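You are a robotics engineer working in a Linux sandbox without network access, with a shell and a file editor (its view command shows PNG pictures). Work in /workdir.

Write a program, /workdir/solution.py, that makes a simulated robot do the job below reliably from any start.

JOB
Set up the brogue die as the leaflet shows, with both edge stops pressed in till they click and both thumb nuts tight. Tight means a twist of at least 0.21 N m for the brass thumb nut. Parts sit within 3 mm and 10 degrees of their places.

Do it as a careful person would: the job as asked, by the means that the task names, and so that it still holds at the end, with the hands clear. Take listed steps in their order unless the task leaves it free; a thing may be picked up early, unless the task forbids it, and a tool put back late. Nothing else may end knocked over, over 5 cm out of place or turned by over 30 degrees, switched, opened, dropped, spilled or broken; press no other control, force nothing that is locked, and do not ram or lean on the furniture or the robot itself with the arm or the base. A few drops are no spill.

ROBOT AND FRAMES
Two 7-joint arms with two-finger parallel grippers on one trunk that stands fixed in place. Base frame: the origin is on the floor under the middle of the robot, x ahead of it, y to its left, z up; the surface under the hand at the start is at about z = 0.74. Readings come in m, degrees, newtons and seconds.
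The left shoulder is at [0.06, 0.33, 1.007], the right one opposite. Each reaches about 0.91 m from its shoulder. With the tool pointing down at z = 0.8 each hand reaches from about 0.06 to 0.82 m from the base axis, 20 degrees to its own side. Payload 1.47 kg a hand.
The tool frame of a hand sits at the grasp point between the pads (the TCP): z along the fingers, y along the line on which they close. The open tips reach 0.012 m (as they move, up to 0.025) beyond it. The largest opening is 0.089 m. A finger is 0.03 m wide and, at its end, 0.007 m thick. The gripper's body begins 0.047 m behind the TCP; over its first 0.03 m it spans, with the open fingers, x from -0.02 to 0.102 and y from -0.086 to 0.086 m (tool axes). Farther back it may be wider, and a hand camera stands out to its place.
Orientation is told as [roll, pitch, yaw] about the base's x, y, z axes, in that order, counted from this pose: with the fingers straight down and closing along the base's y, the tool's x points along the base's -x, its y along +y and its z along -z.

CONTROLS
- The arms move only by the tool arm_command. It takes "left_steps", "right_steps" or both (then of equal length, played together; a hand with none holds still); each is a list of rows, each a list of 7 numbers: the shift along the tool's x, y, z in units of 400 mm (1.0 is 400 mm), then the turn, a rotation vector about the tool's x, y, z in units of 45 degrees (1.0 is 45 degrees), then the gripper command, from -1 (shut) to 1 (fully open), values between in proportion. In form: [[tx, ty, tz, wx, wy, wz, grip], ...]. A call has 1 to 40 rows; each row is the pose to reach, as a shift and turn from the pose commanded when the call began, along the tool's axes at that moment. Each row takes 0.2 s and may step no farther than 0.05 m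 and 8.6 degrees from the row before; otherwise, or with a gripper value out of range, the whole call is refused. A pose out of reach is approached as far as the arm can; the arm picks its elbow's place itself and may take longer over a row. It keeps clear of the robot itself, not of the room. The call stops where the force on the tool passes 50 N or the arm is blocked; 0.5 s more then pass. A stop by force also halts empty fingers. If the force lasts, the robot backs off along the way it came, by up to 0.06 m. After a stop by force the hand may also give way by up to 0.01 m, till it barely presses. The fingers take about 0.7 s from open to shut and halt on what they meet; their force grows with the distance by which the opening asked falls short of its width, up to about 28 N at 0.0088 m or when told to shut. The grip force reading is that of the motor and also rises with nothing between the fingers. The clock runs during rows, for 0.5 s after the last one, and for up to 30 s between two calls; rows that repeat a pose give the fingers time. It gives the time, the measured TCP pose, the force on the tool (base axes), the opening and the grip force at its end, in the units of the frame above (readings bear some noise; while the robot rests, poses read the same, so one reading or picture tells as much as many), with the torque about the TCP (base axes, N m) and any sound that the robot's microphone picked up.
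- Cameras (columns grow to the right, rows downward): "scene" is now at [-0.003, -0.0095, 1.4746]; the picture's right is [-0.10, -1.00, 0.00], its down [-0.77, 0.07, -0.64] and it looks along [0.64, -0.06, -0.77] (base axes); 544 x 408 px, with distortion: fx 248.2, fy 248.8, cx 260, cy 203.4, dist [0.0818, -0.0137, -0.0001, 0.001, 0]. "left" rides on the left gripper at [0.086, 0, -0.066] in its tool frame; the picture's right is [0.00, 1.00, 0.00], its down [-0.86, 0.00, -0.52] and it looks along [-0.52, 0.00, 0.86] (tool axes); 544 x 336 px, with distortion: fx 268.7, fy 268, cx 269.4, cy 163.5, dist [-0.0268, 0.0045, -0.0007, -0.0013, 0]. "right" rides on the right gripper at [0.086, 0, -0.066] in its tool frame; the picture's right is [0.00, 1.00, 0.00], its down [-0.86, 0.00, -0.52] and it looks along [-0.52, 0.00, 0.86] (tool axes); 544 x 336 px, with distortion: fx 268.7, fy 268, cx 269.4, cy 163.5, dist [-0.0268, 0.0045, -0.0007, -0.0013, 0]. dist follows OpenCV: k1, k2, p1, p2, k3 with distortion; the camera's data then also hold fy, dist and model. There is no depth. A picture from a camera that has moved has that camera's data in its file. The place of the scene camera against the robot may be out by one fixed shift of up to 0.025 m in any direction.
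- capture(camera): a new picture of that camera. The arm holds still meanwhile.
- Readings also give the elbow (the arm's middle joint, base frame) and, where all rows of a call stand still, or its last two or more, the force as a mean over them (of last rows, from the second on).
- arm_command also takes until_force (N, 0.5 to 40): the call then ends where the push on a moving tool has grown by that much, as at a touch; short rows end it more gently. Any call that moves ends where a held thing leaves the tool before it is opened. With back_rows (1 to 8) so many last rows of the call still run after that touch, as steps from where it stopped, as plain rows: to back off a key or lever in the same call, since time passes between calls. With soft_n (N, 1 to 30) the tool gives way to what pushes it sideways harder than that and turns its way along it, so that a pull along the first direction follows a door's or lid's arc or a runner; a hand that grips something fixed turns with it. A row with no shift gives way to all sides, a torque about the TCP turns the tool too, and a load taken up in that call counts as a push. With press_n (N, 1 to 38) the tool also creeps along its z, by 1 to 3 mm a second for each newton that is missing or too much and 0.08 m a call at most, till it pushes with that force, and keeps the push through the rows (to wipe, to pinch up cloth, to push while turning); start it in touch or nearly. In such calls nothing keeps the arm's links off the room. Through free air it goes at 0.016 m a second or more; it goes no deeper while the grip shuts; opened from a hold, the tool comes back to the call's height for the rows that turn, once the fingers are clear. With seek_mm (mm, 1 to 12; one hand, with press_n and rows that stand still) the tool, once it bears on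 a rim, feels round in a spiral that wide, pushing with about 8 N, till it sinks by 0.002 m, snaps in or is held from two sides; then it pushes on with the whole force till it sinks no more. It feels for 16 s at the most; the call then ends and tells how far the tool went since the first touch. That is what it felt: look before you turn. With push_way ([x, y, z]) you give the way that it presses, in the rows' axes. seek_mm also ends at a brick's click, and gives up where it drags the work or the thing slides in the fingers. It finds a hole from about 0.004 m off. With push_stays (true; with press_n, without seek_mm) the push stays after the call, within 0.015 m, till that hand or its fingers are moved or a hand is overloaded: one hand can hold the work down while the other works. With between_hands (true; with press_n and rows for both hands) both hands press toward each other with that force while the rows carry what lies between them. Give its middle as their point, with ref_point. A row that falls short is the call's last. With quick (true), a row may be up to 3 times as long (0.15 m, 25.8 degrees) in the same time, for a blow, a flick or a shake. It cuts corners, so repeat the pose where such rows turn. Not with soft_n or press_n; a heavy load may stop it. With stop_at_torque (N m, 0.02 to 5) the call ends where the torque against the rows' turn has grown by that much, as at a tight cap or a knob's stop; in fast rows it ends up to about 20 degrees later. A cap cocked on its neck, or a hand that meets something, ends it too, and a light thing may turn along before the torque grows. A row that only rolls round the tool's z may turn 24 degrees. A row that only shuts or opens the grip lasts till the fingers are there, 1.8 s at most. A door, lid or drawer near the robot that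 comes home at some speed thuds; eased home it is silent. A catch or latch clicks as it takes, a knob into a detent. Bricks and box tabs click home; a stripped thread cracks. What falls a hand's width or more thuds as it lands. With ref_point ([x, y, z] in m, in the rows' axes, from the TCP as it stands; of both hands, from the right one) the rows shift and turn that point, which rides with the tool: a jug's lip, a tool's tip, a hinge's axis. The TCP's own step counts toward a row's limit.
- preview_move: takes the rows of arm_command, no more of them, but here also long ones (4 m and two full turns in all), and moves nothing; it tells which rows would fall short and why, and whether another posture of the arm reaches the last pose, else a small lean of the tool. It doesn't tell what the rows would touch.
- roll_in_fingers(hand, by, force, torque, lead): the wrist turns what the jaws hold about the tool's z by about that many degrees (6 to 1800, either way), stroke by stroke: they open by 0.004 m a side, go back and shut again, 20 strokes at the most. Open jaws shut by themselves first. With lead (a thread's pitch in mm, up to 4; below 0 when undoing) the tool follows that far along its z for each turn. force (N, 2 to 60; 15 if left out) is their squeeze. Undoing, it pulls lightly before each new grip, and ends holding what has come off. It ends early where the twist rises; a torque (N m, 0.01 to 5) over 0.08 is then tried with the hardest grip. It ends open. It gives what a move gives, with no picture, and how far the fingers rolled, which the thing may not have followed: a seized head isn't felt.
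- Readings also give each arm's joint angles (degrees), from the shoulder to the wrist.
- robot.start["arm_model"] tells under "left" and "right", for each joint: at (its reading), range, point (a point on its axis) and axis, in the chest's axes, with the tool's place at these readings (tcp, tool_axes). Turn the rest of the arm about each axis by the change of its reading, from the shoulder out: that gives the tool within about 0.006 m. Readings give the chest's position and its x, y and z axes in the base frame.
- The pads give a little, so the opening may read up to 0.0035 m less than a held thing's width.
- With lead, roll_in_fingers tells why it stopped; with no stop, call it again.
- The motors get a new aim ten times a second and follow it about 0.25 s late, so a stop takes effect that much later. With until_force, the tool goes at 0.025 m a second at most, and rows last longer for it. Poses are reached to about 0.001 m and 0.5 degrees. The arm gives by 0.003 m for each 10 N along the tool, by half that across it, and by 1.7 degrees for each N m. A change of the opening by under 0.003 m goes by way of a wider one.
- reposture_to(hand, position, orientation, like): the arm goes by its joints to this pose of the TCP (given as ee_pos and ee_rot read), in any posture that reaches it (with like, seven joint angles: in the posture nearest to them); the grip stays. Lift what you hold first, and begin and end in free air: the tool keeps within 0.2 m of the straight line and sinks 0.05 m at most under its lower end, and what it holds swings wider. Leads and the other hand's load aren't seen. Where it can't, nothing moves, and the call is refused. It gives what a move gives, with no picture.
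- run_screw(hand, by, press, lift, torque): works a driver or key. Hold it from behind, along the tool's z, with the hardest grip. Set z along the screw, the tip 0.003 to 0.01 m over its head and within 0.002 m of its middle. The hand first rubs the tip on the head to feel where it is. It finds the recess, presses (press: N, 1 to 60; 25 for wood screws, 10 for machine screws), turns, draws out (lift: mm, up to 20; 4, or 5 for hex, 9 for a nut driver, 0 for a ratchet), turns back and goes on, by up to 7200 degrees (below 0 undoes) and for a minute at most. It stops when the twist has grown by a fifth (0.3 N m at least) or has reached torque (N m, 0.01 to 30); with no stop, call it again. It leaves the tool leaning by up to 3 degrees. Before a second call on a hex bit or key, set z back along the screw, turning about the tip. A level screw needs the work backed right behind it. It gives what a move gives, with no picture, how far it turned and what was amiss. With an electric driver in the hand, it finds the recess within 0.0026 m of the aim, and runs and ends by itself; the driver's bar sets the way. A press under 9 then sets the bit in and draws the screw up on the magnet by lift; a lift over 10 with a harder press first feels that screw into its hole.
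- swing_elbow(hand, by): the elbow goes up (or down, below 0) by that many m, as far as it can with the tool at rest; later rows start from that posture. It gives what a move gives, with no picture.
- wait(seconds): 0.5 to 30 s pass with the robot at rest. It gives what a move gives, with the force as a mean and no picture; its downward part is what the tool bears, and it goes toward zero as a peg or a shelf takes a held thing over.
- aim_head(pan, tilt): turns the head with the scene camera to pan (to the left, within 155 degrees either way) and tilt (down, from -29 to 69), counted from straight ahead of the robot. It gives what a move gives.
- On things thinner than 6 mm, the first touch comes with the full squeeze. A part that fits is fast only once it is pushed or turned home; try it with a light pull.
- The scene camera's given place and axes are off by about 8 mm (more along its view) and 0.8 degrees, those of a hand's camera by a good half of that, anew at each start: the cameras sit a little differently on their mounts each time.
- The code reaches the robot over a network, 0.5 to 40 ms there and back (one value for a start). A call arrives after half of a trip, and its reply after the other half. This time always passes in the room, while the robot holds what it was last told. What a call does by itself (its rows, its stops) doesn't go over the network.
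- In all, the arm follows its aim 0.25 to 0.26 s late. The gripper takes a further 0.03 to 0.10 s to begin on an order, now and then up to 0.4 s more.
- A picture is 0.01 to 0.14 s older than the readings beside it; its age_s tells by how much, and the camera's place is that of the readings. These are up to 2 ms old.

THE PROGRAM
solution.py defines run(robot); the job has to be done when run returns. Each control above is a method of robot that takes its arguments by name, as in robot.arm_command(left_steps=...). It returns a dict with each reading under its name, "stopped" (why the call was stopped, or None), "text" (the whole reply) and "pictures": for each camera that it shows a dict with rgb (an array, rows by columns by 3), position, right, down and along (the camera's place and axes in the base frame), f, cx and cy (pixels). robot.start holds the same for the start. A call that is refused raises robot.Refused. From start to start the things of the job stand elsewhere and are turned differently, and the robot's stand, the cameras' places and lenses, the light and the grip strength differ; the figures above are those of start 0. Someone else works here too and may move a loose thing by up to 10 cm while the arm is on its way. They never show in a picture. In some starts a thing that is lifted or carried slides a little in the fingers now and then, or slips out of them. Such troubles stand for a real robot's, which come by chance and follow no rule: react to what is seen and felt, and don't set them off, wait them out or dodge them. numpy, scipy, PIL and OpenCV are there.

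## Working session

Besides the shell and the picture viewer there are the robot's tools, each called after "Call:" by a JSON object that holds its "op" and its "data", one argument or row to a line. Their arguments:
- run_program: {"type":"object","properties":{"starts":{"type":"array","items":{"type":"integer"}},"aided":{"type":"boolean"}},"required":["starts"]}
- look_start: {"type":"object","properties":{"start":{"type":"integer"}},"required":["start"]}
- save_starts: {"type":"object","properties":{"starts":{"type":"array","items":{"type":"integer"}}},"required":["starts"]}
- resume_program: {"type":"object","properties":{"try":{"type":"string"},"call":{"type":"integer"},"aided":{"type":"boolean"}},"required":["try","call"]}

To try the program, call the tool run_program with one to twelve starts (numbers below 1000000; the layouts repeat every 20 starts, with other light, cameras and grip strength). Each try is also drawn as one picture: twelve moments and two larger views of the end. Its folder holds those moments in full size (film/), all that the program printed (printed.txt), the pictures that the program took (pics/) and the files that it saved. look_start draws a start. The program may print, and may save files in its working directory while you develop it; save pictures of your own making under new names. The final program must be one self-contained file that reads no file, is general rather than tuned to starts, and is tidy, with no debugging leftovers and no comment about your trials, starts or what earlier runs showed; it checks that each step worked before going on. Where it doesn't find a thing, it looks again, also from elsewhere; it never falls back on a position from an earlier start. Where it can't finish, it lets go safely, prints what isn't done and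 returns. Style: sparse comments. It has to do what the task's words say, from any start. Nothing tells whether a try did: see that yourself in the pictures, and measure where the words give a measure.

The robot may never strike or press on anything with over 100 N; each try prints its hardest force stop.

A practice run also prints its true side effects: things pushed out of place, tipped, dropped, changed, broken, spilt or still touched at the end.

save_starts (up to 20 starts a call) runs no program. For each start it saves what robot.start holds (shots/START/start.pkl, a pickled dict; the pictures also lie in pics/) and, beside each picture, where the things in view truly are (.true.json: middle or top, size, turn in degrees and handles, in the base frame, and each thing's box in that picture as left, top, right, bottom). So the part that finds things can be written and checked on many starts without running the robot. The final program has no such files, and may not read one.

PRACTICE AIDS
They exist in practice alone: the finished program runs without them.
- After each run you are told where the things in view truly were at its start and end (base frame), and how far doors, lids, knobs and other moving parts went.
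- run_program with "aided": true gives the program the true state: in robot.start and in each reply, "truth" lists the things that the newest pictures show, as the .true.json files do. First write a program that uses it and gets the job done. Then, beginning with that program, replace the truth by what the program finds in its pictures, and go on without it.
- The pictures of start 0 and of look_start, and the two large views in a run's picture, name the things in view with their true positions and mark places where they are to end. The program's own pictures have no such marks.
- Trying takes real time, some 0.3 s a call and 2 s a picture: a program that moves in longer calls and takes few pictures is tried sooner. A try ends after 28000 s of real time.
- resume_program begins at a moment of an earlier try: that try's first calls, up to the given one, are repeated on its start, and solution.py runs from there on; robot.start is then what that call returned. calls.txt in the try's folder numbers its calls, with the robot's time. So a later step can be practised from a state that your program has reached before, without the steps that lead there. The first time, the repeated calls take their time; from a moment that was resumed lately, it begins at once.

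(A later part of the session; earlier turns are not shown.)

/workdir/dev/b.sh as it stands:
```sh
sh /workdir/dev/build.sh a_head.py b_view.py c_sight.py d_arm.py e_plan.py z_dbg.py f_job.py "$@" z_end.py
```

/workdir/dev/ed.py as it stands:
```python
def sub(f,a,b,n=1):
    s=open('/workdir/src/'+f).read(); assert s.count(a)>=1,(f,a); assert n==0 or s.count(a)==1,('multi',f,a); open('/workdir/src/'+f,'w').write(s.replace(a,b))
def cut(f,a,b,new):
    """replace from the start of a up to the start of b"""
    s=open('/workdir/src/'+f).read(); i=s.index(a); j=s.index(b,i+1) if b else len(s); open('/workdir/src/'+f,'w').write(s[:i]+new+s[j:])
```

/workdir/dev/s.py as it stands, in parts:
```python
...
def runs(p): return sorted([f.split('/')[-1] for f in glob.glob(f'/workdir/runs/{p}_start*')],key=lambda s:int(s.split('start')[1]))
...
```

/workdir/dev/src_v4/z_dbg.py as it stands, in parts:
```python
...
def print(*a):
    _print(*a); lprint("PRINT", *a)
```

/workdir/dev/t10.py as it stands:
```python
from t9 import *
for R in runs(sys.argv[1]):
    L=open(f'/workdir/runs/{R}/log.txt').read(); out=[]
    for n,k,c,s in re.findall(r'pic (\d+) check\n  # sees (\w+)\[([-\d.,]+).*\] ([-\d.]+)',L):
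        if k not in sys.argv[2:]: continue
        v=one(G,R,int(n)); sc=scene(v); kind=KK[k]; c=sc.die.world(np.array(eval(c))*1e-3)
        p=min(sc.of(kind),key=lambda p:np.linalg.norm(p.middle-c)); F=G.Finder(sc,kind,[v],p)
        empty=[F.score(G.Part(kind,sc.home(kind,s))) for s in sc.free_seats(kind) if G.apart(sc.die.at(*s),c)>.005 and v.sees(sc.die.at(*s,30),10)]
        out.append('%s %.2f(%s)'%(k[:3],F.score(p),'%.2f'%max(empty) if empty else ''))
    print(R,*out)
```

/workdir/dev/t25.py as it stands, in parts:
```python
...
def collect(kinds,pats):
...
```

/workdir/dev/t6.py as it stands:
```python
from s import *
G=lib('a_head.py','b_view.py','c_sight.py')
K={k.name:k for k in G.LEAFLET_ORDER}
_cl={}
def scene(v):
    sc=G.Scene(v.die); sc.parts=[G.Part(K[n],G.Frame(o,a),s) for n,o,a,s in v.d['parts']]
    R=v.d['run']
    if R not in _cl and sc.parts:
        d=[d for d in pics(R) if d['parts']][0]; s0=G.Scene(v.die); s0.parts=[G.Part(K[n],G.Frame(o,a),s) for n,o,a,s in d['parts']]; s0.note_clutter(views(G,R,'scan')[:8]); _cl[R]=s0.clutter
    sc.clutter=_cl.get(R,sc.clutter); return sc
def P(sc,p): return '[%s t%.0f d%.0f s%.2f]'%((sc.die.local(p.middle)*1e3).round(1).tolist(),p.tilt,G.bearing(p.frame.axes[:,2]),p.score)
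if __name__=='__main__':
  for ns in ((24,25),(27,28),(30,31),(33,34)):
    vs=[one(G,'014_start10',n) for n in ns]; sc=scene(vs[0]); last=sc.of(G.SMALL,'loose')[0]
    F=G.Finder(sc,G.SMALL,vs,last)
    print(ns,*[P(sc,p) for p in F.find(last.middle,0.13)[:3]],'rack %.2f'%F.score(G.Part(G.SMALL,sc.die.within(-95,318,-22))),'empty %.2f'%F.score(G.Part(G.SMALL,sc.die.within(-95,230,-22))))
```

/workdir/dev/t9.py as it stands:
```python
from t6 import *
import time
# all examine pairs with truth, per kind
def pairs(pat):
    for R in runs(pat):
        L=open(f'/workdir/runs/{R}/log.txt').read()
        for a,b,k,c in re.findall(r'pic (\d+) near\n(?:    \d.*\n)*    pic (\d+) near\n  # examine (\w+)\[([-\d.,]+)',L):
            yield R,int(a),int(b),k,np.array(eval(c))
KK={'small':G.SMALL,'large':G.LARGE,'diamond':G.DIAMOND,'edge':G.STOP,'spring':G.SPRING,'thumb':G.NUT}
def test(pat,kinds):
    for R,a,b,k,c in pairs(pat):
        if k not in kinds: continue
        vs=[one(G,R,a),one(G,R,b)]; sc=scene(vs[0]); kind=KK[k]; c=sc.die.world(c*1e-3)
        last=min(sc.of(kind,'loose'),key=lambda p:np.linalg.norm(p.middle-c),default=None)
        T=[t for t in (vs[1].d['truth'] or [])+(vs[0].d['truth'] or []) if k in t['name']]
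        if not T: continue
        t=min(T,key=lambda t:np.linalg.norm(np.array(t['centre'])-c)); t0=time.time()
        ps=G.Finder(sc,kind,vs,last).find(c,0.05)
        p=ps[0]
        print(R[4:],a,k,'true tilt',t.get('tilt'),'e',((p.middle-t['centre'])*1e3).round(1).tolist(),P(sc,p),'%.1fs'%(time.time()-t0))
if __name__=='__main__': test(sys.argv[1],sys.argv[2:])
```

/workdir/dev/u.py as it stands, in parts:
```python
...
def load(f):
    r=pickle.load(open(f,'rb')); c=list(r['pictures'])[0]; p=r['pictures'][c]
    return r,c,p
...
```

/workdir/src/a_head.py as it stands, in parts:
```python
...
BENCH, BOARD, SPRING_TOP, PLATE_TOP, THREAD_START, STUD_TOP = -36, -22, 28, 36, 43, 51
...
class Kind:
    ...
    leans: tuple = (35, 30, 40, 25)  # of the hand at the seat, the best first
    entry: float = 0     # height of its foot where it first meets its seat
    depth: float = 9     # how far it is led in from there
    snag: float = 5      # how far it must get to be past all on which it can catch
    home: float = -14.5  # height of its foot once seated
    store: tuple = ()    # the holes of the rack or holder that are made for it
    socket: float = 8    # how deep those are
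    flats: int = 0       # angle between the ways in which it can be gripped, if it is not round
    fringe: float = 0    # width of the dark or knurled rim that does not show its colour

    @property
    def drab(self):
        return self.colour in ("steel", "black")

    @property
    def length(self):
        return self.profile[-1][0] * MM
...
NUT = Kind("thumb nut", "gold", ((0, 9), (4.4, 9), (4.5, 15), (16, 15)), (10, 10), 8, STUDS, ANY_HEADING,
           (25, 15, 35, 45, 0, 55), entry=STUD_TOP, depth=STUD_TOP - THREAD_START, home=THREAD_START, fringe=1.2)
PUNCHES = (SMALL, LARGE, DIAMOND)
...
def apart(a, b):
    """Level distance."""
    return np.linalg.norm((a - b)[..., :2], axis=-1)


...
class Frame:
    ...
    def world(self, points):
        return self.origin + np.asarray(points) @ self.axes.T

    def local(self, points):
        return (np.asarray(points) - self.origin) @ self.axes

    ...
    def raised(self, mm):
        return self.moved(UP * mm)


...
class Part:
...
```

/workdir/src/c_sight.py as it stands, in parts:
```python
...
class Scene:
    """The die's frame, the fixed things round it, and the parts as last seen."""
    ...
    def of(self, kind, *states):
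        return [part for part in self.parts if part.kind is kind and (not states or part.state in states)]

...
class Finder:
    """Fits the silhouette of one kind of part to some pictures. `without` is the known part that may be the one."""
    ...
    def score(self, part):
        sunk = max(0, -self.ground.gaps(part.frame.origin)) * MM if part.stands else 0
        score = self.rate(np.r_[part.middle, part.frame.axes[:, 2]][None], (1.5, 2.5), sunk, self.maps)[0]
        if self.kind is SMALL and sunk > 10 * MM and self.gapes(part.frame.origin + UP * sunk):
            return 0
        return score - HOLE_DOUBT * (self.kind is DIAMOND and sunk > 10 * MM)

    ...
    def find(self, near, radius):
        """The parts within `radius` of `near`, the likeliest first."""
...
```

```bash
cd /workdir/dev; cat r1.txt; cat > t26.py <<'EOF'
from t9 import *
G.Scene.sockets=lambda *a:[]
n=0
for pat in ('016','018','019','020'):
  for R,a,b,k,c in pairs(pat):
    if k not in('small','diamond') or abs(c[2]-2.5)>.2: continue
    vs=[one(G,R,a),one(G,R,b)]; sc=scene(vs[0]); kind=KK[k]; c=sc.die.world(c*1e-3)
    last=min(sc.of(kind),key=lambda p:np.linalg.norm(p.middle-c),default=None)
    ps=G.Finder(sc,kind,vs,last).find(c,0.13)
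    tr=[p for p in ps if G.apart(p.middle,c)<.008]; fa=[p for p in ps if G.apart(p.middle,c)>.02]
    print(R[9:],a,k[:3],'T',*[P(sc,p) for p in tr[:1]],'F',*[P(sc,p) for p in fa[:1]],flush=True)
EOF
(python t10.py 021 large > r2.txt 2>&1 &); timeout 500 python t26.py; cat r2.txt
```

```text
41 36 sma T [[-95.2, 230.6, 10.5] t0 d0 s0.40] F [[-116.7, 131.9, -3.8] t90 d-1 s0.27]
41 38 sma T [[-95.6, 229.4, 10.5] t0 d0 s0.40] F [[-97.0, 127.6, 20.7] t0 d0 s0.23]
41 40 sma T [[-95.8, 229.2, 10.5] t0 d0 s0.42] F [[-122.7, 131.9, -3.8] t90 d-178 s0.31]
43 30 sma T [[-95.2, 230.6, 10.5] t0 d0 s0.43] F [[-142.6, 128.5, 20.7] t0 d0 s0.22]
43 32 sma T [[-94.6, 231.6, 10.5] t0 d0 s0.41] F [[-143.4, 127.7, 20.7] t0 d0 s0.23]
43 34 sma T [[-95.4, 230.4, 10.5] t0 d0 s0.46] F [[-143.2, 127.8, 20.7] t0 d0 s0.23]
43 42 sma T [[-94.9, 230.3, 10.5] t0 d0 s0.44] F [[-143.1, 128.5, 20.7] t0 d0 s0.24]
42 29 sma T [[-95.4, 228.8, 10.5] t0 d0 s0.42] F [[-142.8, 130.4, 21.2] t9 d77 s0.26]
42 48 dia T [[-39.7, 317.9, 10.5] t0 d0 s0.53] F
47 32 sma T [[-95.8, 230.9, 10.5] t0 d0 s0.38] F [[-113.3, 132.5, -3.5] t90 d1 s0.27]
47 47 dia T [[-94.5, 187.7, 10.5] t0 d0 s0.45] F
50 28 sma T [[-88.1, 117.4, 2.6] t5 d159 s0.53] F [[-123.1, 132.0, -3.3] t90 d-178 s0.29]
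50 66 dia T [[-39.5, 316.8, 10.7] t4 d-168 s0.51] F [[-23.8, 359.6, -16.5] t90 d5 s0.01]
22 41 sma T [[-94.4, 230.5, 10.5] t0 d0 s0.35] F
22 95 dia T [[-95.0, 186.0, 10.5] t0 d0 s0.46] F
25 25 sma T [[-95.5, 230.2, 10.5] t0 d0 s0.43] F [[-142.3, 129.2, 20.9] t0 d0 s0.27]
021_start60 lar 0.99(0.00) lar 0.95(0.00) lar 0.97(0.00) lar 0.95()
021_start61
021_start62 lar 0.99(0.00) lar 0.99(0.00) lar 1.00(0.00) lar 1.00()
021_start63
021_start64 lar 0.98(0.00) lar 0.99(0.00) lar 0.95(0.00) lar 0.98()
021_start65 lar 0.96(0.00) lar 0.94(0.00) lar 0.97(0.00) lar 0.96()
021_start66
021_start67 lar 0.98(0.00) lar 0.96(0.00) lar 0.99(0.00) lar 0.95()
021_start68 lar 0.97(0.00) lar 1.00(0.00) lar 0.99(0.00) lar 1.00()
021_start69 lar 0.94(0.00) lar 1.00(0.00) lar 0.98(0.00) lar 1.00()
```

```bash
cd /workdir/dev; cat r1.txt; ps aux | grep t25 | head -3; ls -la reg_*; cat > t27.py <<'EOF'
from t9 import *
for pat in ('016','019','021'):
  for R in runs(pat):
    L=open(f'/workdir/runs/{R}/log.txt').read(); out=[]
    for n,d,u in re.findall(r'pic (\d+) check\n  # nut down ([-\d.]+) up ([-\d.]+)',L):
        v=one(G,R,int(n)); sc=scene(v); p=[p for p in sc.of(G.NUT) if abs(sc.die.local(p.frame.origin)[2]-.036)<1e-4]
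        p=min(p,key=lambda p:G.apart(p.middle,v.hand.origin)); F=G.Finder(sc,G.NUT,[v],p)
        out.append('%s/%s>%.2f/%.2f'%(d,u,F.score(p),F.score(G.Part(G.NUT,p.frame.raised(7)))))
    if out: print(R[9:],*out)
EOF
timeout 400 python t27.py
```

```text
thumb 27 err [1.1 1.9 2. ] score [0.66 0.71 0.74]
agent     7576  0.0  0.0   4320  2604 ?        S    04:49   0:00 grep t25
-rw-r--r-- 1 agent agent  7037 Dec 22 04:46 reg_new_large.pkl
-rw-r--r-- 1 agent agent  4772 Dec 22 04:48 reg_new_thumb.pkl
-rw-r--r-- 1 agent agent 17123 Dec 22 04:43 reg_old_large.pkl
-rw-r--r-- 1 agent agent  4772 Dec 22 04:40 reg_old_thumb.pkl
21 0.65/0.44>0.76/0.41 0.60/0.32>0.66/0.35 0.64/0.44>0.77/0.40
24 0.69/0.42>0.82/0.34 0.65/0.41>0.75/0.37 0.69/0.40>0.84/0.29
28 0.64/0.45>0.80/0.38 0.65/0.45>0.77/0.39 0.63/0.42>0.84/0.30
36 0.62/0.40>0.67/0.39 0.61/0.46>0.74/0.42 0.62/0.42>0.68/0.38
38 0.64/0.45>0.80/0.35 0.61/0.47>0.70/0.43 0.61/0.41>0.76/0.33
42 0.64/0.50>0.77/0.42 0.64/0.45>0.81/0.37 0.66/0.46>0.81/0.35
50 0.66/0.44>0.84/0.31 0.66/0.39>0.73/0.36 0.64/0.47>0.84/0.36
60 0.63/0.46>0.76/0.39 0.64/0.46>0.80/0.38 0.55/0.44>0.64/0.40
62 0.80/0.43>0.93/0.32 0.62/0.39>0.73/0.36 0.70/0.39>0.89/0.29
64 0.74/0.40>0.89/0.31 0.70/0.39>0.82/0.31 0.76/0.38>0.90/0.27
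65 0.67/0.45>0.78/0.41 0.62/0.46>0.72/0.40 0.67/0.42>0.82/0.35
67 0.70/0.42>0.83/0.35 0.72/0.35>0.87/0.28 0.72/0.41>0.84/0.33
68 0.69/0.38>0.84/0.29 0.67/0.42>0.79/0.36 0.68/0.34>0.83/0.26
69 0.71/0.43>0.83/0.33 0.74/0.45>0.87/0.38 0.61/0.38>0.73/0.32
```

```bash
cd /workdir/dev; cat > t28.py <<'EOF'
from t25 import *
object.__setattr__(G.NUT,'fringe',float(sys.argv[1]))
res=collect(['thumb'],['011','012','016','019','020'])
r=list(res.values()); e=np.array([np.linalg.norm(v[0][:2]) for v in r]); s=np.array([v[2] for v in r])
print(sys.argv[1],len(r),'err',np.percentile(e,[50,90,100]).round(1),'score',np.percentile(s,[0,10,50]).round(2),[(round(v[1]),v[3]) for v in r if abs(v[1]-(v[3] or 0))>3])
EOF
(python t28.py 0 > r1.txt 2>&1 &); timeout 560 python t28.py 0.5; sleep 10; cat r1.txt
```

```text
0.5 25 err [0.5 0.7 0.9] score [0.74 0.81 0.88] [(10, 0), (33, 39), (9, 0)]
0 25 err [0.4 0.8 0.9] score [0.75 0.79 0.91] [(36, 39)]
```

```bash
cd /workdir/dev; python - <<'EOF'
from ed import *
sub('a_head.py',', home=THREAD_START, fringe=1.2)',', home=THREAD_START)')
sub('a_head.py',"# width of the dark or knurled rim that does not show its colour","# width of the dark rim that does not show its colour")
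EOF
timeout 400 python t27.py | cut -c1-70; sh b.sh
```

```text
21 0.65/0.44>0.61/0.44 0.60/0.32>0.58/0.35 0.64/0.44>0.60/0.45
24 0.69/0.42>0.65/0.44 0.65/0.41>0.61/0.42 0.69/0.40>0.64/0.43
28 0.64/0.45>0.61/0.48 0.65/0.45>0.62/0.47 0.63/0.42>0.57/0.44
36 0.62/0.40>0.59/0.42 0.61/0.46>0.55/0.46 0.62/0.42>0.60/0.44
38 0.64/0.45>0.60/0.45 0.61/0.47>0.58/0.48 0.61/0.41>0.59/0.44
42 0.64/0.50>0.62/0.50 0.64/0.45>0.56/0.47 0.66/0.46>0.57/0.48
50 0.66/0.44>0.61/0.38 0.66/0.39>0.64/0.43 0.64/0.47>0.58/0.46
60 0.63/0.46>0.59/0.49 0.64/0.46>0.59/0.46 0.55/0.44>0.51/0.44
62 0.80/0.43>0.69/0.43 0.62/0.39>0.61/0.40 0.70/0.39>0.66/0.41
64 0.74/0.40>0.70/0.43 0.70/0.39>0.59/0.42 0.76/0.38>0.70/0.39
65 0.67/0.45>0.65/0.49 0.62/0.46>0.60/0.48 0.67/0.42>0.63/0.45
67 0.70/0.42>0.67/0.41 0.72/0.35>0.63/0.39 0.72/0.41>0.68/0.42
68 0.69/0.38>0.60/0.41 0.67/0.42>0.65/0.44 0.68/0.34>0.58/0.37
69 0.71/0.43>0.70/0.43 0.74/0.45>0.73/0.46 0.61/0.38>0.59/0.37
```

```bash
cd /workdir/dev; python - <<'EOF'
import pickle
o=pickle.load(open('reg_old_thumb.pkl','rb')); print([(k[:2],round(v[1]),v[3]) for k,v in o.items() if abs(v[1]-(v[3] or 0))>3])
from ed import *
sub('a_head.py',', home=THREAD_START)',', home=THREAD_START, fringe=0.3)')
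EOF
(python t27.py > r1.txt 2>&1 &); timeout 560 python t28.py 0.3; cat r1.txt | grep -o ">[0-9./]*" | tr -d '>' | awk -F/ '{printf "%.2f ",$1-$2}'
```

```text
[(('019_start42', 85), 34, 39), (('020_start22', 139), 10, 0), (('020_start22', 142), 9, 0)]
0.3 25 err [0.4 0.7 0.9] score [0.76 0.8  0.91] [(7, 0), (34, 39)]
0.24 0.27 0.22 0.27 0.23 0.30 0.21 0.18 0.25 0.20 0.13 0.17 0.20 0.15 0.20 0.19 0.17 0.19 0.31 0.23 0.18 0.17 0.18 0.10 0.39 0.25 0.32 0.35 0.25 0.38 0.25 0.18 0.24 0.30 0.33 0.31 0.30 0.26 0.34 0.33 0.36 0.28 
```

```bash
cd /workdir; sh dev/b.sh
```

```text
(no output)
```

Call:
{"op": "run_program", "data": {
  "starts": [63,70,71,72,73,74,75,76,77,78,79],
  "aided": false
}}

```text
start 63: the program ran to its end; ended at 1344 s after 484 calls; force stops 0; side effects: none; picture: runs/022_start63/film.png
truly, at the start (base frame, m): large punch middle [0.59, 0.194, 0.778], turned -90.0 degrees; large punch middle [0.645, 0.15, 0.778], turned -90.0 degrees; large punch middle [0.7, 0.238, 0.778], turned -90.0 degrees; large punch middle [0.7, 0.106, 0.778], turned -90.0 degrees; small punch middle [0.59, 0.238, 0.778], turned -90.0 degrees; small punch middle [0.59, 0.15, 0.778], turned -90.0 degrees; small punch middle [0.645, 0.194, 0.778], turned -90.0 degrees; small punch middle [0.645, 0.106, 0.778], turned -90.0 degrees; small punch middle [0.7, 0.194, 0.778], turned -90.0 degrees; small punch middle [0.7, 0.15, 0.778], turned -90.0 degrees; diamond punch middle [0.59, 0.106, 0.778], turned -90.0 degrees; diamond punch middle [0.645, 0.238, 0.778], turned -90.0 degrees; blue stripper plate middle [0.565, -0.08, 0.768], turned -90.0 degrees; red rubber spring middle [0.527, -0.429, 0.768], turned 66.0 degrees; red rubber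 spring middle [0.813, -0.248, 0.768], turned 92.0 degrees; brass thumb nut middle [0.489, -0.225, 0.748], turned -103.0 degrees
truly, at the end (base frame, m): large punch middle [0.685, -0.013, 0.786], turned -79.0 degrees; large punch middle [0.685, -0.057, 0.786], turned -76.0 degrees; small punch middle [0.698, -0.079, 0.786], turned -135.0 degrees; small punch middle [0.698, -0.035, 0.786], turned -124.0 degrees; small punch middle [0.672, -0.035, 0.786], turned -78.0 degrees; small punch middle [0.672, -0.079, 0.786], turned -134.0 degrees; diamond punch middle [0.685, 0.009, 0.786], turned -135.0 degrees; blue stripper plate middle [0.685, -0.079, 0.808], turned -90.0 degrees; brass thumb nut middle [0.685, 0.037, 0.82], turned -100.0 degrees; yellow edge stop middle [0.722, -0.013, 0.792], turned -90.0 degrees; brass thumb nut middle [0.685, -0.195, 0.82], turned 114.0 degrees; black heel top piece middle [0.558, -0.507, 0.759], turned 0.0 degrees; orange heel lift middle [0.553, -0.588, 0.758], turned 0.0 degrees; left-foot cork filler middle [0.664, -0.506, 0.757], turned 0.0 degrees; cream heel lift middle [0.633, -0.588, 0.758], turned 0.0 degrees
The die is set up: punches in, edge stops clicked, plate on its springs, thumb nuts tight.

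start 70: the program ran to its end; ended at 1500 s after 549 calls; force stops 0; side effects: none; picture: runs/022_start70/film.png
truly, at the start (base frame, m): large punch middle [0.54, 0.244, 0.778], turned -90.0 degrees; large punch middle [0.595, 0.2, 0.778], turned -90.0 degrees; large punch middle [0.65, 0.288, 0.778], turned -90.0 degrees; large punch middle [0.65, 0.156, 0.778], turned -90.0 degrees; small punch middle [0.54, 0.288, 0.778], turned -90.0 degrees; small punch middle [0.54, 0.2, 0.778], turned -90.0 degrees; small punch middle [0.595, 0.244, 0.778], turned -90.0 degrees; small punch middle [0.595, 0.156, 0.778], turned -90.0 degrees; small punch middle [0.65, 0.244, 0.778], turned -90.0 degrees; small punch middle [0.65, 0.2, 0.778], turned -90.0 degrees; diamond punch middle [0.54, 0.156, 0.778], turned -90.0 degrees; diamond punch middle [0.595, 0.288, 0.778], turned -90.0 degrees; blue stripper plate middle [0.515, -0.03, 0.768], turned -90.0 degrees; red rubber spring middle [0.439, -0.023, 0.75], turned -91.0 degrees; red rubber spring middle [0.797, -0.267, 0.75], turned -85.0 degrees; brass thumb nut middle [0.522, -0.205, 0.762], turned 69.0 degrees
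truly, at the end (base frame, m): large punch middle [0.635, 0.036, 0.786], turned -90.0 degrees; large punch middle [0.635, -0.008, 0.786], turned -78.0 degrees; small punch middle [0.648, 0.014, 0.786], turned -135.0 degrees; small punch middle [0.622, 0.014, 0.786], turned -94.0 degrees; small punch middle [0.622, -0.03, 0.786], turned -136.0 degrees; diamond punch middle [0.635, 0.058, 0.786], turned -135.0 degrees; blue stripper plate middle [0.634, -0.03, 0.808], turned -90.0 degrees; brass thumb nut middle [0.635, -0.146, 0.82], turned -35.0 degrees; yellow edge stop middle [0.672, 0.036, 0.792], turned -90.0 degrees; brass thumb nut middle [0.634, 0.086, 0.82], turned -150.0 degrees; black heel top piece middle [0.508, -0.457, 0.759], turned 0.0 degrees; orange heel lift middle [0.503, -0.538, 0.758], turned 0.0 degrees; left-foot cork filler middle [0.614, -0.456, 0.757], turned 0.0 degrees; cream heel lift middle [0.583, -0.538, 0.758], turned 0.0 degrees; left-foot parts board middle [0.625, -0.556, 0.747], turned -90.0 degrees; red heel lift middle [0.668, -0.538, 0.758], turned 0.0 degrees
The die is set up: punches in, edge stops clicked, plate on its springs, thumb nuts tight.

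start 71: the program ran to its end; ended at 1407 s after 505 calls; force stops 0; side effects: none; picture: runs/022_start71/film.png
truly, at the start (base frame, m): large punch middle [0.54, 0.244, 0.778], turned -90.0 degrees; large punch middle [0.595, 0.2, 0.778], turned -90.0 degrees; large punch middle [0.65, 0.288, 0.778], turned -90.0 degrees; large punch middle [0.65, 0.156, 0.778], turned -90.0 degrees; small punch middle [0.54, 0.288, 0.778], turned -90.0 degrees; small punch middle [0.54, 0.2, 0.778], turned -90.0 degrees; small punch middle [0.595, 0.244, 0.778], turned -90.0 degrees; small punch middle [0.595, 0.156, 0.778], turned -90.0 degrees; small punch middle [0.65, 0.244, 0.778], turned -90.0 degrees; small punch middle [0.65, 0.2, 0.778], turned -90.0 degrees; diamond punch middle [0.54, 0.156, 0.778], turned -90.0 degrees; diamond punch middle [0.595, 0.288, 0.778], turned -90.0 degrees; blue stripper plate middle [0.515, -0.03, 0.768], turned -90.0 degrees; red rubber spring middle [0.447, -0.285, 0.754], turned 101.0 degrees; red rubber spring middle [0.745, -0.331, 0.768], turned -126.0 degrees; brass thumb nut middle [0.747, -0.272, 0.762], turned 4.0 degrees
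truly, at the end (base frame, m): large punch middle [0.634, 0.036, 0.786], turned -91.0 degrees; large punch middle [0.634, -0.008, 0.786], turned -80.0 degrees; small punch middle [0.648, -0.03, 0.786], turned -148.0 degrees; small punch middle [0.647, 0.014, 0.786], turned -135.0 degrees; small punch middle [0.622, 0.015, 0.786], turned -92.0 degrees; small punch middle [0.622, -0.03, 0.786], turned -150.0 degrees; diamond punch middle [0.634, 0.058, 0.786], turned -135.0 degrees; blue stripper plate middle [0.635, -0.03, 0.808], turned -90.0 degrees; brass thumb nut middle [0.635, 0.086, 0.82], turned 5.0 degrees; yellow edge stop middle [0.672, 0.036, 0.792], turned -90.0 degrees; brass thumb nut middle [0.634, -0.146, 0.82], turned -33.0 degrees; black heel top piece middle [0.507, -0.457, 0.759], turned 0.0 degrees; orange heel lift middle [0.503, -0.538, 0.758], turned 0.0 degrees; left-foot cork filler middle [0.613, -0.457, 0.757], turned 0.0 degrees; cream heel lift middle [0.583, -0.538, 0.758], turned 0.0 degrees; left-foot parts board middle [0.625, -0.557, 0.747], turned -90.0 degrees
The die is set up: punches in, edge stops clicked, plate on its springs, thumb nuts tight.

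start 72: the program ran to its end; ended at 1599 s after 556 calls; force stops 0; side effects: none; picture: runs/022_start72/film.png
truly, at the start (base frame, m): large punch middle [0.54, 0.244, 0.778], turned -90.0 degrees; large punch middle [0.595, 0.2, 0.778], turned -90.0 degrees; large punch middle [0.65, 0.288, 0.778], turned -90.0 degrees; large punch middle [0.65, 0.156, 0.778], turned -90.0 degrees; small punch middle [0.54, 0.288, 0.778], turned -90.0 degrees; small punch middle [0.54, 0.2, 0.778], turned -90.0 degrees; small punch middle [0.595, 0.244, 0.778], turned -90.0 degrees; small punch middle [0.595, 0.156, 0.778], turned -90.0 degrees; small punch middle [0.65, 0.244, 0.778], turned -90.0 degrees; small punch middle [0.65, 0.2, 0.778], turned -90.0 degrees; diamond punch middle [0.54, 0.156, 0.778], turned -90.0 degrees; diamond punch middle [0.595, 0.288, 0.778], turned -90.0 degrees; blue stripper plate middle [0.515, -0.03, 0.768], turned -90.0 degrees; red rubber spring middle [0.434, -0.084, 0.754], turned 173.0 degrees; red rubber spring middle [0.764, -0.348, 0.768], turned 47.0 degrees; brass thumb nut middle [0.602, -0.229, 0.762], turned -134.0 degrees
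truly, at the end (base frame, m): large punch middle [0.635, 0.036, 0.786], turned -90.0 degrees; large punch middle [0.635, -0.008, 0.786], turned -78.0 degrees; small punch middle [0.648, -0.029, 0.786], turned -145.0 degrees; small punch middle [0.648, 0.014, 0.786], turned -135.0 degrees; small punch middle [0.622, 0.014, 0.786], turned -89.0 degrees; small punch middle [0.622, -0.029, 0.786], turned -133.0 degrees; diamond punch middle [0.635, 0.058, 0.786], turned 46.0 degrees; blue stripper plate middle [0.635, -0.03, 0.808], turned -90.0 degrees; brass thumb nut middle [0.635, -0.146, 0.82], turned -152.0 degrees; yellow edge stop middle [0.672, 0.036, 0.792], turned -76.0 degrees; brass thumb nut middle [0.635, 0.086, 0.82], turned -100.0 degrees; black heel top piece middle [0.508, -0.457, 0.759], turned 0.0 degrees; orange heel lift middle [0.503, -0.538, 0.758], turned 0.0 degrees; left-foot cork filler middle [0.614, -0.456, 0.757], turned 0.0 degrees; cream heel lift middle [0.583, -0.538, 0.758], turned 0.0 degrees; left-foot parts board middle [0.625, -0.556, 0.747], turned -90.0 degrees
diamond punch: it slipped out of the fingers; looking again
spring: it is no longer where it was; looking again
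thumb nut: it slipped out of the fingers; looking again
The die is set up: punches in, edge stops clicked, plate on its springs, thumb nuts tight.

start 73: the program ran to its end; ended at 3253 s after 1440 calls; force stops 1, the hardest at 51 N; side effects: none; picture: runs/022_start73/film.png
truly, at the start (base frame, m): large punch middle [0.54, 0.194, 0.778], turned -90.0 degrees; large punch middle [0.595, 0.15, 0.778], turned -90.0 degrees; large punch middle [0.65, 0.238, 0.778], turned -90.0 degrees; large punch middle [0.65, 0.106, 0.778], turned -90.0 degrees; small punch middle [0.54, 0.238, 0.778], turned -90.0 degrees; small punch middle [0.54, 0.15, 0.778], turned -90.0 degrees; small punch middle [0.595, 0.194, 0.778], turned -90.0 degrees; small punch middle [0.595, 0.106, 0.778], turned -90.0 degrees; small punch middle [0.65, 0.194, 0.778], turned -90.0 degrees; small punch middle [0.65, 0.15, 0.778], turned -90.0 degrees; diamond punch middle [0.54, 0.106, 0.778], turned -90.0 degrees; diamond punch middle [0.595, 0.238, 0.778], turned -90.0 degrees; blue stripper plate middle [0.515, -0.08, 0.768], turned -90.0 degrees; red rubber spring middle [0.496, -0.305, 0.768], turned -41.0 degrees; red rubber spring middle [0.442, -0.346, 0.754], turned -157.0 degrees; brass thumb nut middle [0.426, -0.013, 0.748], turned -104.0 degrees
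truly, at the end (base frame, m): large punch middle [0.54, 0.194, 0.778], turned -90.0 degrees; large punch middle [0.595, 0.15, 0.778], turned -90.0 degrees; large punch middle [0.65, 0.238, 0.778], turned -90.0 degrees; large punch middle [0.65, 0.106, 0.778], turned -90.0 degrees; small punch middle [0.648, -0.08, 0.786], turned -134.0 degrees; small punch middle [0.648, -0.036, 0.786], turned -125.0 degrees; diamond punch middle [0.54, 0.106, 0.778], turned -90.0 degrees; diamond punch middle [0.595, 0.238, 0.778], turned -90.0 degrees; blue stripper plate middle [0.516, -0.078, 0.768], turned -91.0 degrees; red rubber spring middle [0.496, -0.305, 0.768], turned -41.0 degrees; red rubber spring middle [0.442, -0.346, 0.754], turned -157.0 degrees; brass thumb nut middle [0.426, -0.013, 0.748], turned -104.0 degrees; yellow edge stop middle [0.68, -0.308, 0.781], turned -90.0 degrees; brass thumb nut middle [0.732, -0.165, 0.762], turned -125.0 degrees; yellow edge stop middle [0.68, -0.372, 0.781], turned -90.0 degrees; black heel top piece middle [0.508, -0.507, 0.759], turned 0.0 degrees
small punch: it slipped out of the fingers; looking again
small punch: the arm did not get there; looking again
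small punch: the fingers did not shut on it; looking again
small punch: the fingers did not shut on it; looking again
small punch: the fingers did not shut on it; looking again
small punch: the fingers did not shut on it; looking again
small punch: the fingers did not shut on it; looking again
small punch: the fingers did not shut on it; looking again
small punch: the arm did not get there; looking again
small punch: the fingers did not shut on it; looking again
small punch: the fingers did not shut on it; looking again
small punch: the fingers did not shut on it; looking again
small punch: the fingers did not shut on it; looking again
small punch: something is in the fingers' way; looking again
small punch: the fingers did not shut on it; looking again
small punch: the fingers did not shut on it; looking again
Stopped: a small punch could not be put in its place. Not done: small punch, large punch, diamond punch, edge stop, spring, stripper plate, thumb nut, tightening the thumb nuts.

start 74: the program ran to its end; ended at 1403 s after 469 calls; force stops 0; side effects: none; picture: runs/022_start74/film.png
truly, at the start (base frame, m): large punch middle [0.54, 0.244, 0.778], turned -90.0 degrees; large punch middle [0.595, 0.2, 0.778], turned -90.0 degrees; large punch middle [0.65, 0.288, 0.778], turned -90.0 degrees; large punch middle [0.65, 0.156, 0.778], turned -90.0 degrees; small punch middle [0.54, 0.288, 0.778], turned -90.0 degrees; small punch middle [0.54, 0.2, 0.778], turned -90.0 degrees; small punch middle [0.595, 0.244, 0.778], turned -90.0 degrees; small punch middle [0.595, 0.156, 0.778], turned -90.0 degrees; small punch middle [0.65, 0.244, 0.778], turned -90.0 degrees; small punch middle [0.65, 0.2, 0.778], turned -90.0 degrees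; diamond punch middle [0.54, 0.156, 0.778], turned -90.0 degrees; diamond punch middle [0.595, 0.288, 0.778], turned -90.0 degrees; blue stripper plate middle [0.515, -0.03, 0.768], turned -90.0 degrees; red rubber spring middle [0.748, -0.132, 0.768], turned -162.0 degrees; red rubber spring middle [0.452, -0.288, 0.754], turned -60.0 degrees; brass thumb nut middle [0.48, -0.342, 0.762], turned -76.0 degrees
truly, at the end (base frame, m): large punch middle [0.635, 0.036, 0.786], turned -90.0 degrees; large punch middle [0.635, -0.007, 0.786], turned -78.0 degrees; small punch middle [0.647, -0.029, 0.786], turned -124.0 degrees; small punch middle [0.648, 0.015, 0.786], turned -135.0 degrees; small punch middle [0.622, 0.015, 0.786], turned -91.0 degrees; small punch middle [0.622, -0.03, 0.786], turned -135.0 degrees; diamond punch middle [0.635, 0.059, 0.786], turned -135.0 degrees; blue stripper plate middle [0.635, -0.029, 0.808], turned -90.0 degrees; brass thumb nut middle [0.635, -0.145, 0.82], turned 17.0 degrees; yellow edge stop middle [0.672, 0.037, 0.792], turned -90.0 degrees; brass thumb nut middle [0.635, 0.087, 0.82], turned 170.0 degrees; black heel top piece middle [0.508, -0.457, 0.759], turned 0.0 degrees; orange heel lift middle [0.503, -0.538, 0.758], turned 0.0 degrees; left-foot cork filler middle [0.614, -0.456, 0.757], turned 0.0 degrees; cream heel lift middle [0.583, -0.538, 0.758], turned 0.0 degrees; left-foot parts board middle [0.625, -0.556, 0.747], turned -90.0 degrees
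The die is set up: punches in, edge stops clicked, plate on its springs, thumb nuts tight.

start 75: the program ran to its end; ended at 1468 s after 538 calls; force stops 0; side effects: none; picture: runs/022_start75/film.png
truly, at the start (base frame, m): large punch middle [0.59, 0.194, 0.778], turned -90.0 degrees; large punch middle [0.645, 0.15, 0.778], turned -90.0 degrees; large punch middle [0.7, 0.238, 0.778], turned -90.0 degrees; large punch middle [0.7, 0.106, 0.778], turned -90.0 degrees; small punch middle [0.59, 0.238, 0.778], turned -90.0 degrees; small punch middle [0.59, 0.15, 0.778], turned -90.0 degrees; small punch middle [0.645, 0.194, 0.778], turned -90.0 degrees; small punch middle [0.645, 0.106, 0.778], turned -90.0 degrees; small punch middle [0.7, 0.194, 0.778], turned -90.0 degrees; small punch middle [0.7, 0.15, 0.778], turned -90.0 degrees; diamond punch middle [0.59, 0.106, 0.778], turned -90.0 degrees; diamond punch middle [0.645, 0.238, 0.778], turned -90.0 degrees; blue stripper plate middle [0.565, -0.08, 0.768], turned -90.0 degrees; red rubber spring middle [0.551, -0.385, 0.768], turned -54.0 degrees; red rubber spring middle [0.696, -0.388, 0.768], turned -172.0 degrees; brass thumb nut middle [0.796, -0.079, 0.762], turned -177.0 degrees
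truly, at the end (base frame, m): large punch middle [0.685, -0.013, 0.786], turned -79.0 degrees; large punch middle [0.684, -0.057, 0.786], turned -78.0 degrees; small punch middle [0.697, -0.079, 0.786], turned -134.0 degrees; small punch middle [0.697, -0.035, 0.786], turned -125.0 degrees; small punch middle [0.671, -0.035, 0.786], turned -79.0 degrees; small punch middle [0.671, -0.079, 0.786], turned -124.0 degrees; diamond punch middle [0.685, 0.009, 0.786], turned -135.0 degrees; blue stripper plate middle [0.684, -0.079, 0.808], turned -90.0 degrees; brass thumb nut middle [0.685, 0.037, 0.82], turned -171.0 degrees; yellow edge stop middle [0.722, -0.014, 0.792], turned -90.0 degrees; brass thumb nut middle [0.684, -0.195, 0.82], turned -61.0 degrees; black heel top piece middle [0.558, -0.507, 0.759], turned 0.0 degrees; orange heel lift middle [0.553, -0.588, 0.758], turned 0.0 degrees; left-foot cork filler middle [0.664, -0.506, 0.757], turned 0.0 degrees; cream heel lift middle [0.633, -0.588, 0.758], turned 0.0 degrees
diamond punch: the fingers did not shut on it; looking again
The die is set up: punches in, edge stops clicked, plate on its springs, thumb nuts tight.

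start 76: the program ran to its end; ended at 1563 s after 596 calls; force stops 0; side effects: none; picture: runs/022_start76/film.png
truly, at the start (base frame, m): large punch middle [0.59, 0.294, 0.778], turned -90.0 degrees; large punch middle [0.645, 0.25, 0.778], turned -90.0 degrees; large punch middle [0.7, 0.338, 0.778], turned -90.0 degrees; large punch middle [0.7, 0.206, 0.778], turned -90.0 degrees; small punch middle [0.59, 0.338, 0.778], turned -90.0 degrees; small punch middle [0.59, 0.25, 0.778], turned -90.0 degrees; small punch middle [0.645, 0.294, 0.778], turned -90.0 degrees; small punch middle [0.645, 0.206, 0.778], turned -90.0 degrees; small punch middle [0.7, 0.294, 0.778], turned -90.0 degrees; small punch middle [0.7, 0.25, 0.778], turned -90.0 degrees; diamond punch middle [0.59, 0.206, 0.778], turned -90.0 degrees; diamond punch middle [0.645, 0.338, 0.778], turned -90.0 degrees; blue stripper plate middle [0.565, 0.02, 0.768], turned -90.0 degrees; red rubber spring middle [0.488, -0.246, 0.75], turned -91.0 degrees; red rubber spring middle [0.775, -0.167, 0.768], turned 78.0 degrees; brass thumb nut middle [0.786, -0.245, 0.762], turned -51.0 degrees
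truly, at the end (base frame, m): large punch middle [0.685, 0.086, 0.786], turned -88.0 degrees; large punch middle [0.685, 0.043, 0.786], turned 55.0 degrees; small punch middle [0.697, 0.021, 0.786], turned -46.0 degrees; small punch middle [0.698, 0.065, 0.786], turned -90.0 degrees; small punch middle [0.672, 0.064, 0.786], turned -88.0 degrees; small punch middle [0.672, 0.021, 0.786], turned -79.0 degrees; diamond punch middle [0.685, 0.109, 0.786], turned -135.0 degrees; blue stripper plate middle [0.685, 0.021, 0.808], turned -90.0 degrees; brass thumb nut middle [0.685, -0.095, 0.82], turned -64.0 degrees; yellow edge stop middle [0.722, 0.086, 0.792], turned -105.0 degrees; brass thumb nut middle [0.685, 0.137, 0.82], turned 45.0 degrees; black heel top piece middle [0.558, -0.407, 0.759], turned 0.0 degrees; orange heel lift middle [0.553, -0.488, 0.758], turned 0.0 degrees; cream heel lift middle [0.633, -0.488, 0.758], turned 0.0 degrees; left-foot cork filler middle [0.664, -0.406, 0.757], turned 0.0 degrees; left-foot parts board middle [0.675, -0.506, 0.747], turned -90.0 degrees
large punch: it slipped out of the fingers; looking again
large punch: it slipped out of the fingers; looking again
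The die is set up: punches in, edge stops clicked, plate on its springs, thumb nuts tight.

start 77: the program ran to its end; ended at 1453 s after 546 calls; force stops 0; side effects: none; picture: runs/022_start77/film.png
truly, at the start (base frame, m): large punch middle [0.59, 0.244, 0.778], turned -90.0 degrees; large punch middle [0.645, 0.2, 0.778], turned -90.0 degrees; large punch middle [0.7, 0.288, 0.778], turned -90.0 degrees; large punch middle [0.7, 0.156, 0.778], turned -90.0 degrees; small punch middle [0.59, 0.288, 0.778], turned -90.0 degrees; small punch middle [0.59, 0.2, 0.778], turned -90.0 degrees; small punch middle [0.645, 0.244, 0.778], turned -90.0 degrees; small punch middle [0.645, 0.156, 0.778], turned -90.0 degrees; small punch middle [0.7, 0.244, 0.778], turned -90.0 degrees; small punch middle [0.7, 0.2, 0.778], turned -90.0 degrees; diamond punch middle [0.59, 0.156, 0.778], turned -90.0 degrees; diamond punch middle [0.645, 0.288, 0.778], turned -90.0 degrees; blue stripper plate middle [0.565, -0.03, 0.768], turned -90.0 degrees; red rubber spring middle [0.802, -0.277, 0.768], turned -63.0 degrees; red rubber spring middle [0.691, -0.37, 0.768], turned -125.0 degrees; brass thumb nut middle [0.79, -0.061, 0.762], turned -93.0 degrees
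truly, at the end (base frame, m): large punch middle [0.685, 0.036, 0.786], turned -90.0 degrees; large punch middle [0.685, -0.007, 0.786], turned -76.0 degrees; small punch middle [0.698, -0.03, 0.786], turned -123.0 degrees; small punch middle [0.698, 0.014, 0.786], turned -91.0 degrees; small punch middle [0.672, 0.014, 0.786], turned -88.0 degrees; small punch middle [0.672, -0.03, 0.786], turned -79.0 degrees; diamond punch middle [0.685, 0.058, 0.786], turned -136.0 degrees; blue stripper plate middle [0.685, -0.029, 0.808], turned -90.0 degrees; brass thumb nut middle [0.685, 0.086, 0.82], turned -105.0 degrees; yellow edge stop middle [0.722, 0.036, 0.792], turned -90.0 degrees; brass thumb nut middle [0.685, -0.146, 0.82], turned 146.0 degrees; black heel top piece middle [0.558, -0.457, 0.759], turned 0.0 degrees; orange heel lift middle [0.553, -0.538, 0.758], turned 0.0 degrees; left-foot cork filler middle [0.664, -0.456, 0.757], turned 0.0 degrees; cream heel lift middle [0.633, -0.538, 0.758], turned 0.0 degrees; left-foot parts board middle [0.675, -0.556, 0.747], turned -90.0 degrees
large punch: it slipped out of the fingers; looking again
large punch: the fingers did not shut on it; looking again
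The die is set up: punches in, edge stops clicked, plate on its springs, thumb nuts tight.

start 78: the program ran to its end; ended at 1263 s after 445 calls; force stops 0; side effects: none; picture: runs/022_start78/film.png
truly, at the start (base frame, m): large punch middle [0.59, 0.144, 0.778], turned -90.0 degrees; large punch middle [0.645, 0.1, 0.778], turned -90.0 degrees; large punch middle [0.7, 0.188, 0.778], turned -90.0 degrees; large punch middle [0.7, 0.056, 0.778], turned -90.0 degrees; small punch middle [0.59, 0.188, 0.778], turned -90.0 degrees; small punch middle [0.59, 0.1, 0.778], turned -90.0 degrees; small punch middle [0.645, 0.144, 0.778], turned -90.0 degrees; small punch middle [0.645, 0.056, 0.778], turned -90.0 degrees; small punch middle [0.7, 0.144, 0.778], turned -90.0 degrees; small punch middle [0.7, 0.1, 0.778], turned -90.0 degrees; diamond punch middle [0.59, 0.056, 0.778], turned -90.0 degrees; diamond punch middle [0.645, 0.188, 0.778], turned -90.0 degrees; blue stripper plate middle [0.565, -0.13, 0.768], turned -90.0 degrees; red rubber spring middle [0.801, -0.182, 0.768], turned 105.0 degrees; brass thumb nut middle [0.53, -0.356, 0.762], turned -107.0 degrees; brass thumb nut middle [0.498, -0.443, 0.748], turned 33.0 degrees
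truly, at the end (base frame, m): large punch middle [0.685, -0.152, 0.786], turned -124.0 degrees; large punch middle [0.685, -0.063, 0.786], turned -80.0 degrees; large punch middle [0.685, -0.107, 0.786], turned -124.0 degrees; small punch middle [0.698, -0.13, 0.786], turned -124.0 degrees; small punch middle [0.698, -0.086, 0.786], turned -125.0 degrees; small punch middle [0.672, -0.085, 0.786], turned -124.0 degrees; small punch middle [0.672, -0.13, 0.786], turned -135.0 degrees; diamond punch middle [0.685, -0.042, 0.786], turned -135.0 degrees; blue stripper plate middle [0.686, -0.129, 0.808], turned -90.0 degrees; brass thumb nut middle [0.685, -0.014, 0.82], turned -179.0 degrees; brass thumb nut middle [0.685, -0.246, 0.82], turned 20.0 degrees; black heel top piece middle [0.558, -0.557, 0.759], turned 0.0 degrees; orange heel lift middle [0.553, -0.638, 0.758], turned 0.0 degrees; left-foot cork filler middle [0.664, -0.556, 0.757], turned 0.0 degrees
The die is set up: punches in, edge stops clicked, plate on its springs, thumb nuts tight.

start 79: the program ran to its end; ended at 1436 s after 490 calls; force stops 0; side effects: none; picture: runs/022_start79/film.png
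truly, at the start (base frame, m): large punch middle [0.59, 0.244, 0.778], turned -90.0 degrees; large punch middle [0.645, 0.2, 0.778], turned -90.0 degrees; large punch middle [0.7, 0.288, 0.778], turned -90.0 degrees; large punch middle [0.7, 0.156, 0.778], turned -90.0 degrees; small punch middle [0.59, 0.288, 0.778], turned -90.0 degrees; small punch middle [0.59, 0.2, 0.778], turned -90.0 degrees; small punch middle [0.645, 0.244, 0.778], turned -90.0 degrees; small punch middle [0.645, 0.156, 0.778], turned -90.0 degrees; small punch middle [0.7, 0.244, 0.778], turned -90.0 degrees; small punch middle [0.7, 0.2, 0.778], turned -90.0 degrees; diamond punch middle [0.59, 0.156, 0.778], turned -90.0 degrees; diamond punch middle [0.645, 0.288, 0.778], turned -90.0 degrees; blue stripper plate middle [0.565, -0.03, 0.768], turned -90.0 degrees; red rubber spring middle [0.484, -0.359, 0.75], turned 91.0 degrees; red rubber spring middle [0.563, -0.213, 0.768], turned -160.0 degrees; brass thumb nut middle [0.666, -0.379, 0.762], turned -129.0 degrees
truly, at the end (base frame, m): large punch middle [0.684, 0.037, 0.786], turned -90.0 degrees; large punch middle [0.685, -0.007, 0.786], turned -79.0 degrees; small punch middle [0.698, -0.029, 0.786], turned -136.0 degrees; small punch middle [0.698, 0.015, 0.786], turned -90.0 degrees; small punch middle [0.672, 0.015, 0.786], turned -81.0 degrees; small punch middle [0.672, -0.029, 0.786], turned -79.0 degrees; diamond punch middle [0.685, 0.059, 0.786], turned -134.0 degrees; blue stripper plate middle [0.685, -0.029, 0.808], turned -90.0 degrees; brass thumb nut middle [0.685, -0.145, 0.82], turned -143.0 degrees; yellow edge stop middle [0.722, 0.037, 0.792], turned -90.0 degrees; brass thumb nut middle [0.685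, 0.087, 0.82], turned 85.0 degrees; black heel top piece middle [0.558, -0.457, 0.759], turned 0.0 degrees; orange heel lift middle [0.553, -0.538, 0.758], turned 0.0 degrees; left-foot cork filler middle [0.664, -0.456, 0.757], turned 0.0 degrees; cream heel lift middle [0.633, -0.538, 0.758], turned 0.0 degrees; left-foot parts board middle [0.675, -0.556, 0.747], turned -90.0 degrees
The die is set up: punches in, edge stops clicked, plate on its springs, thumb nuts tight.
```

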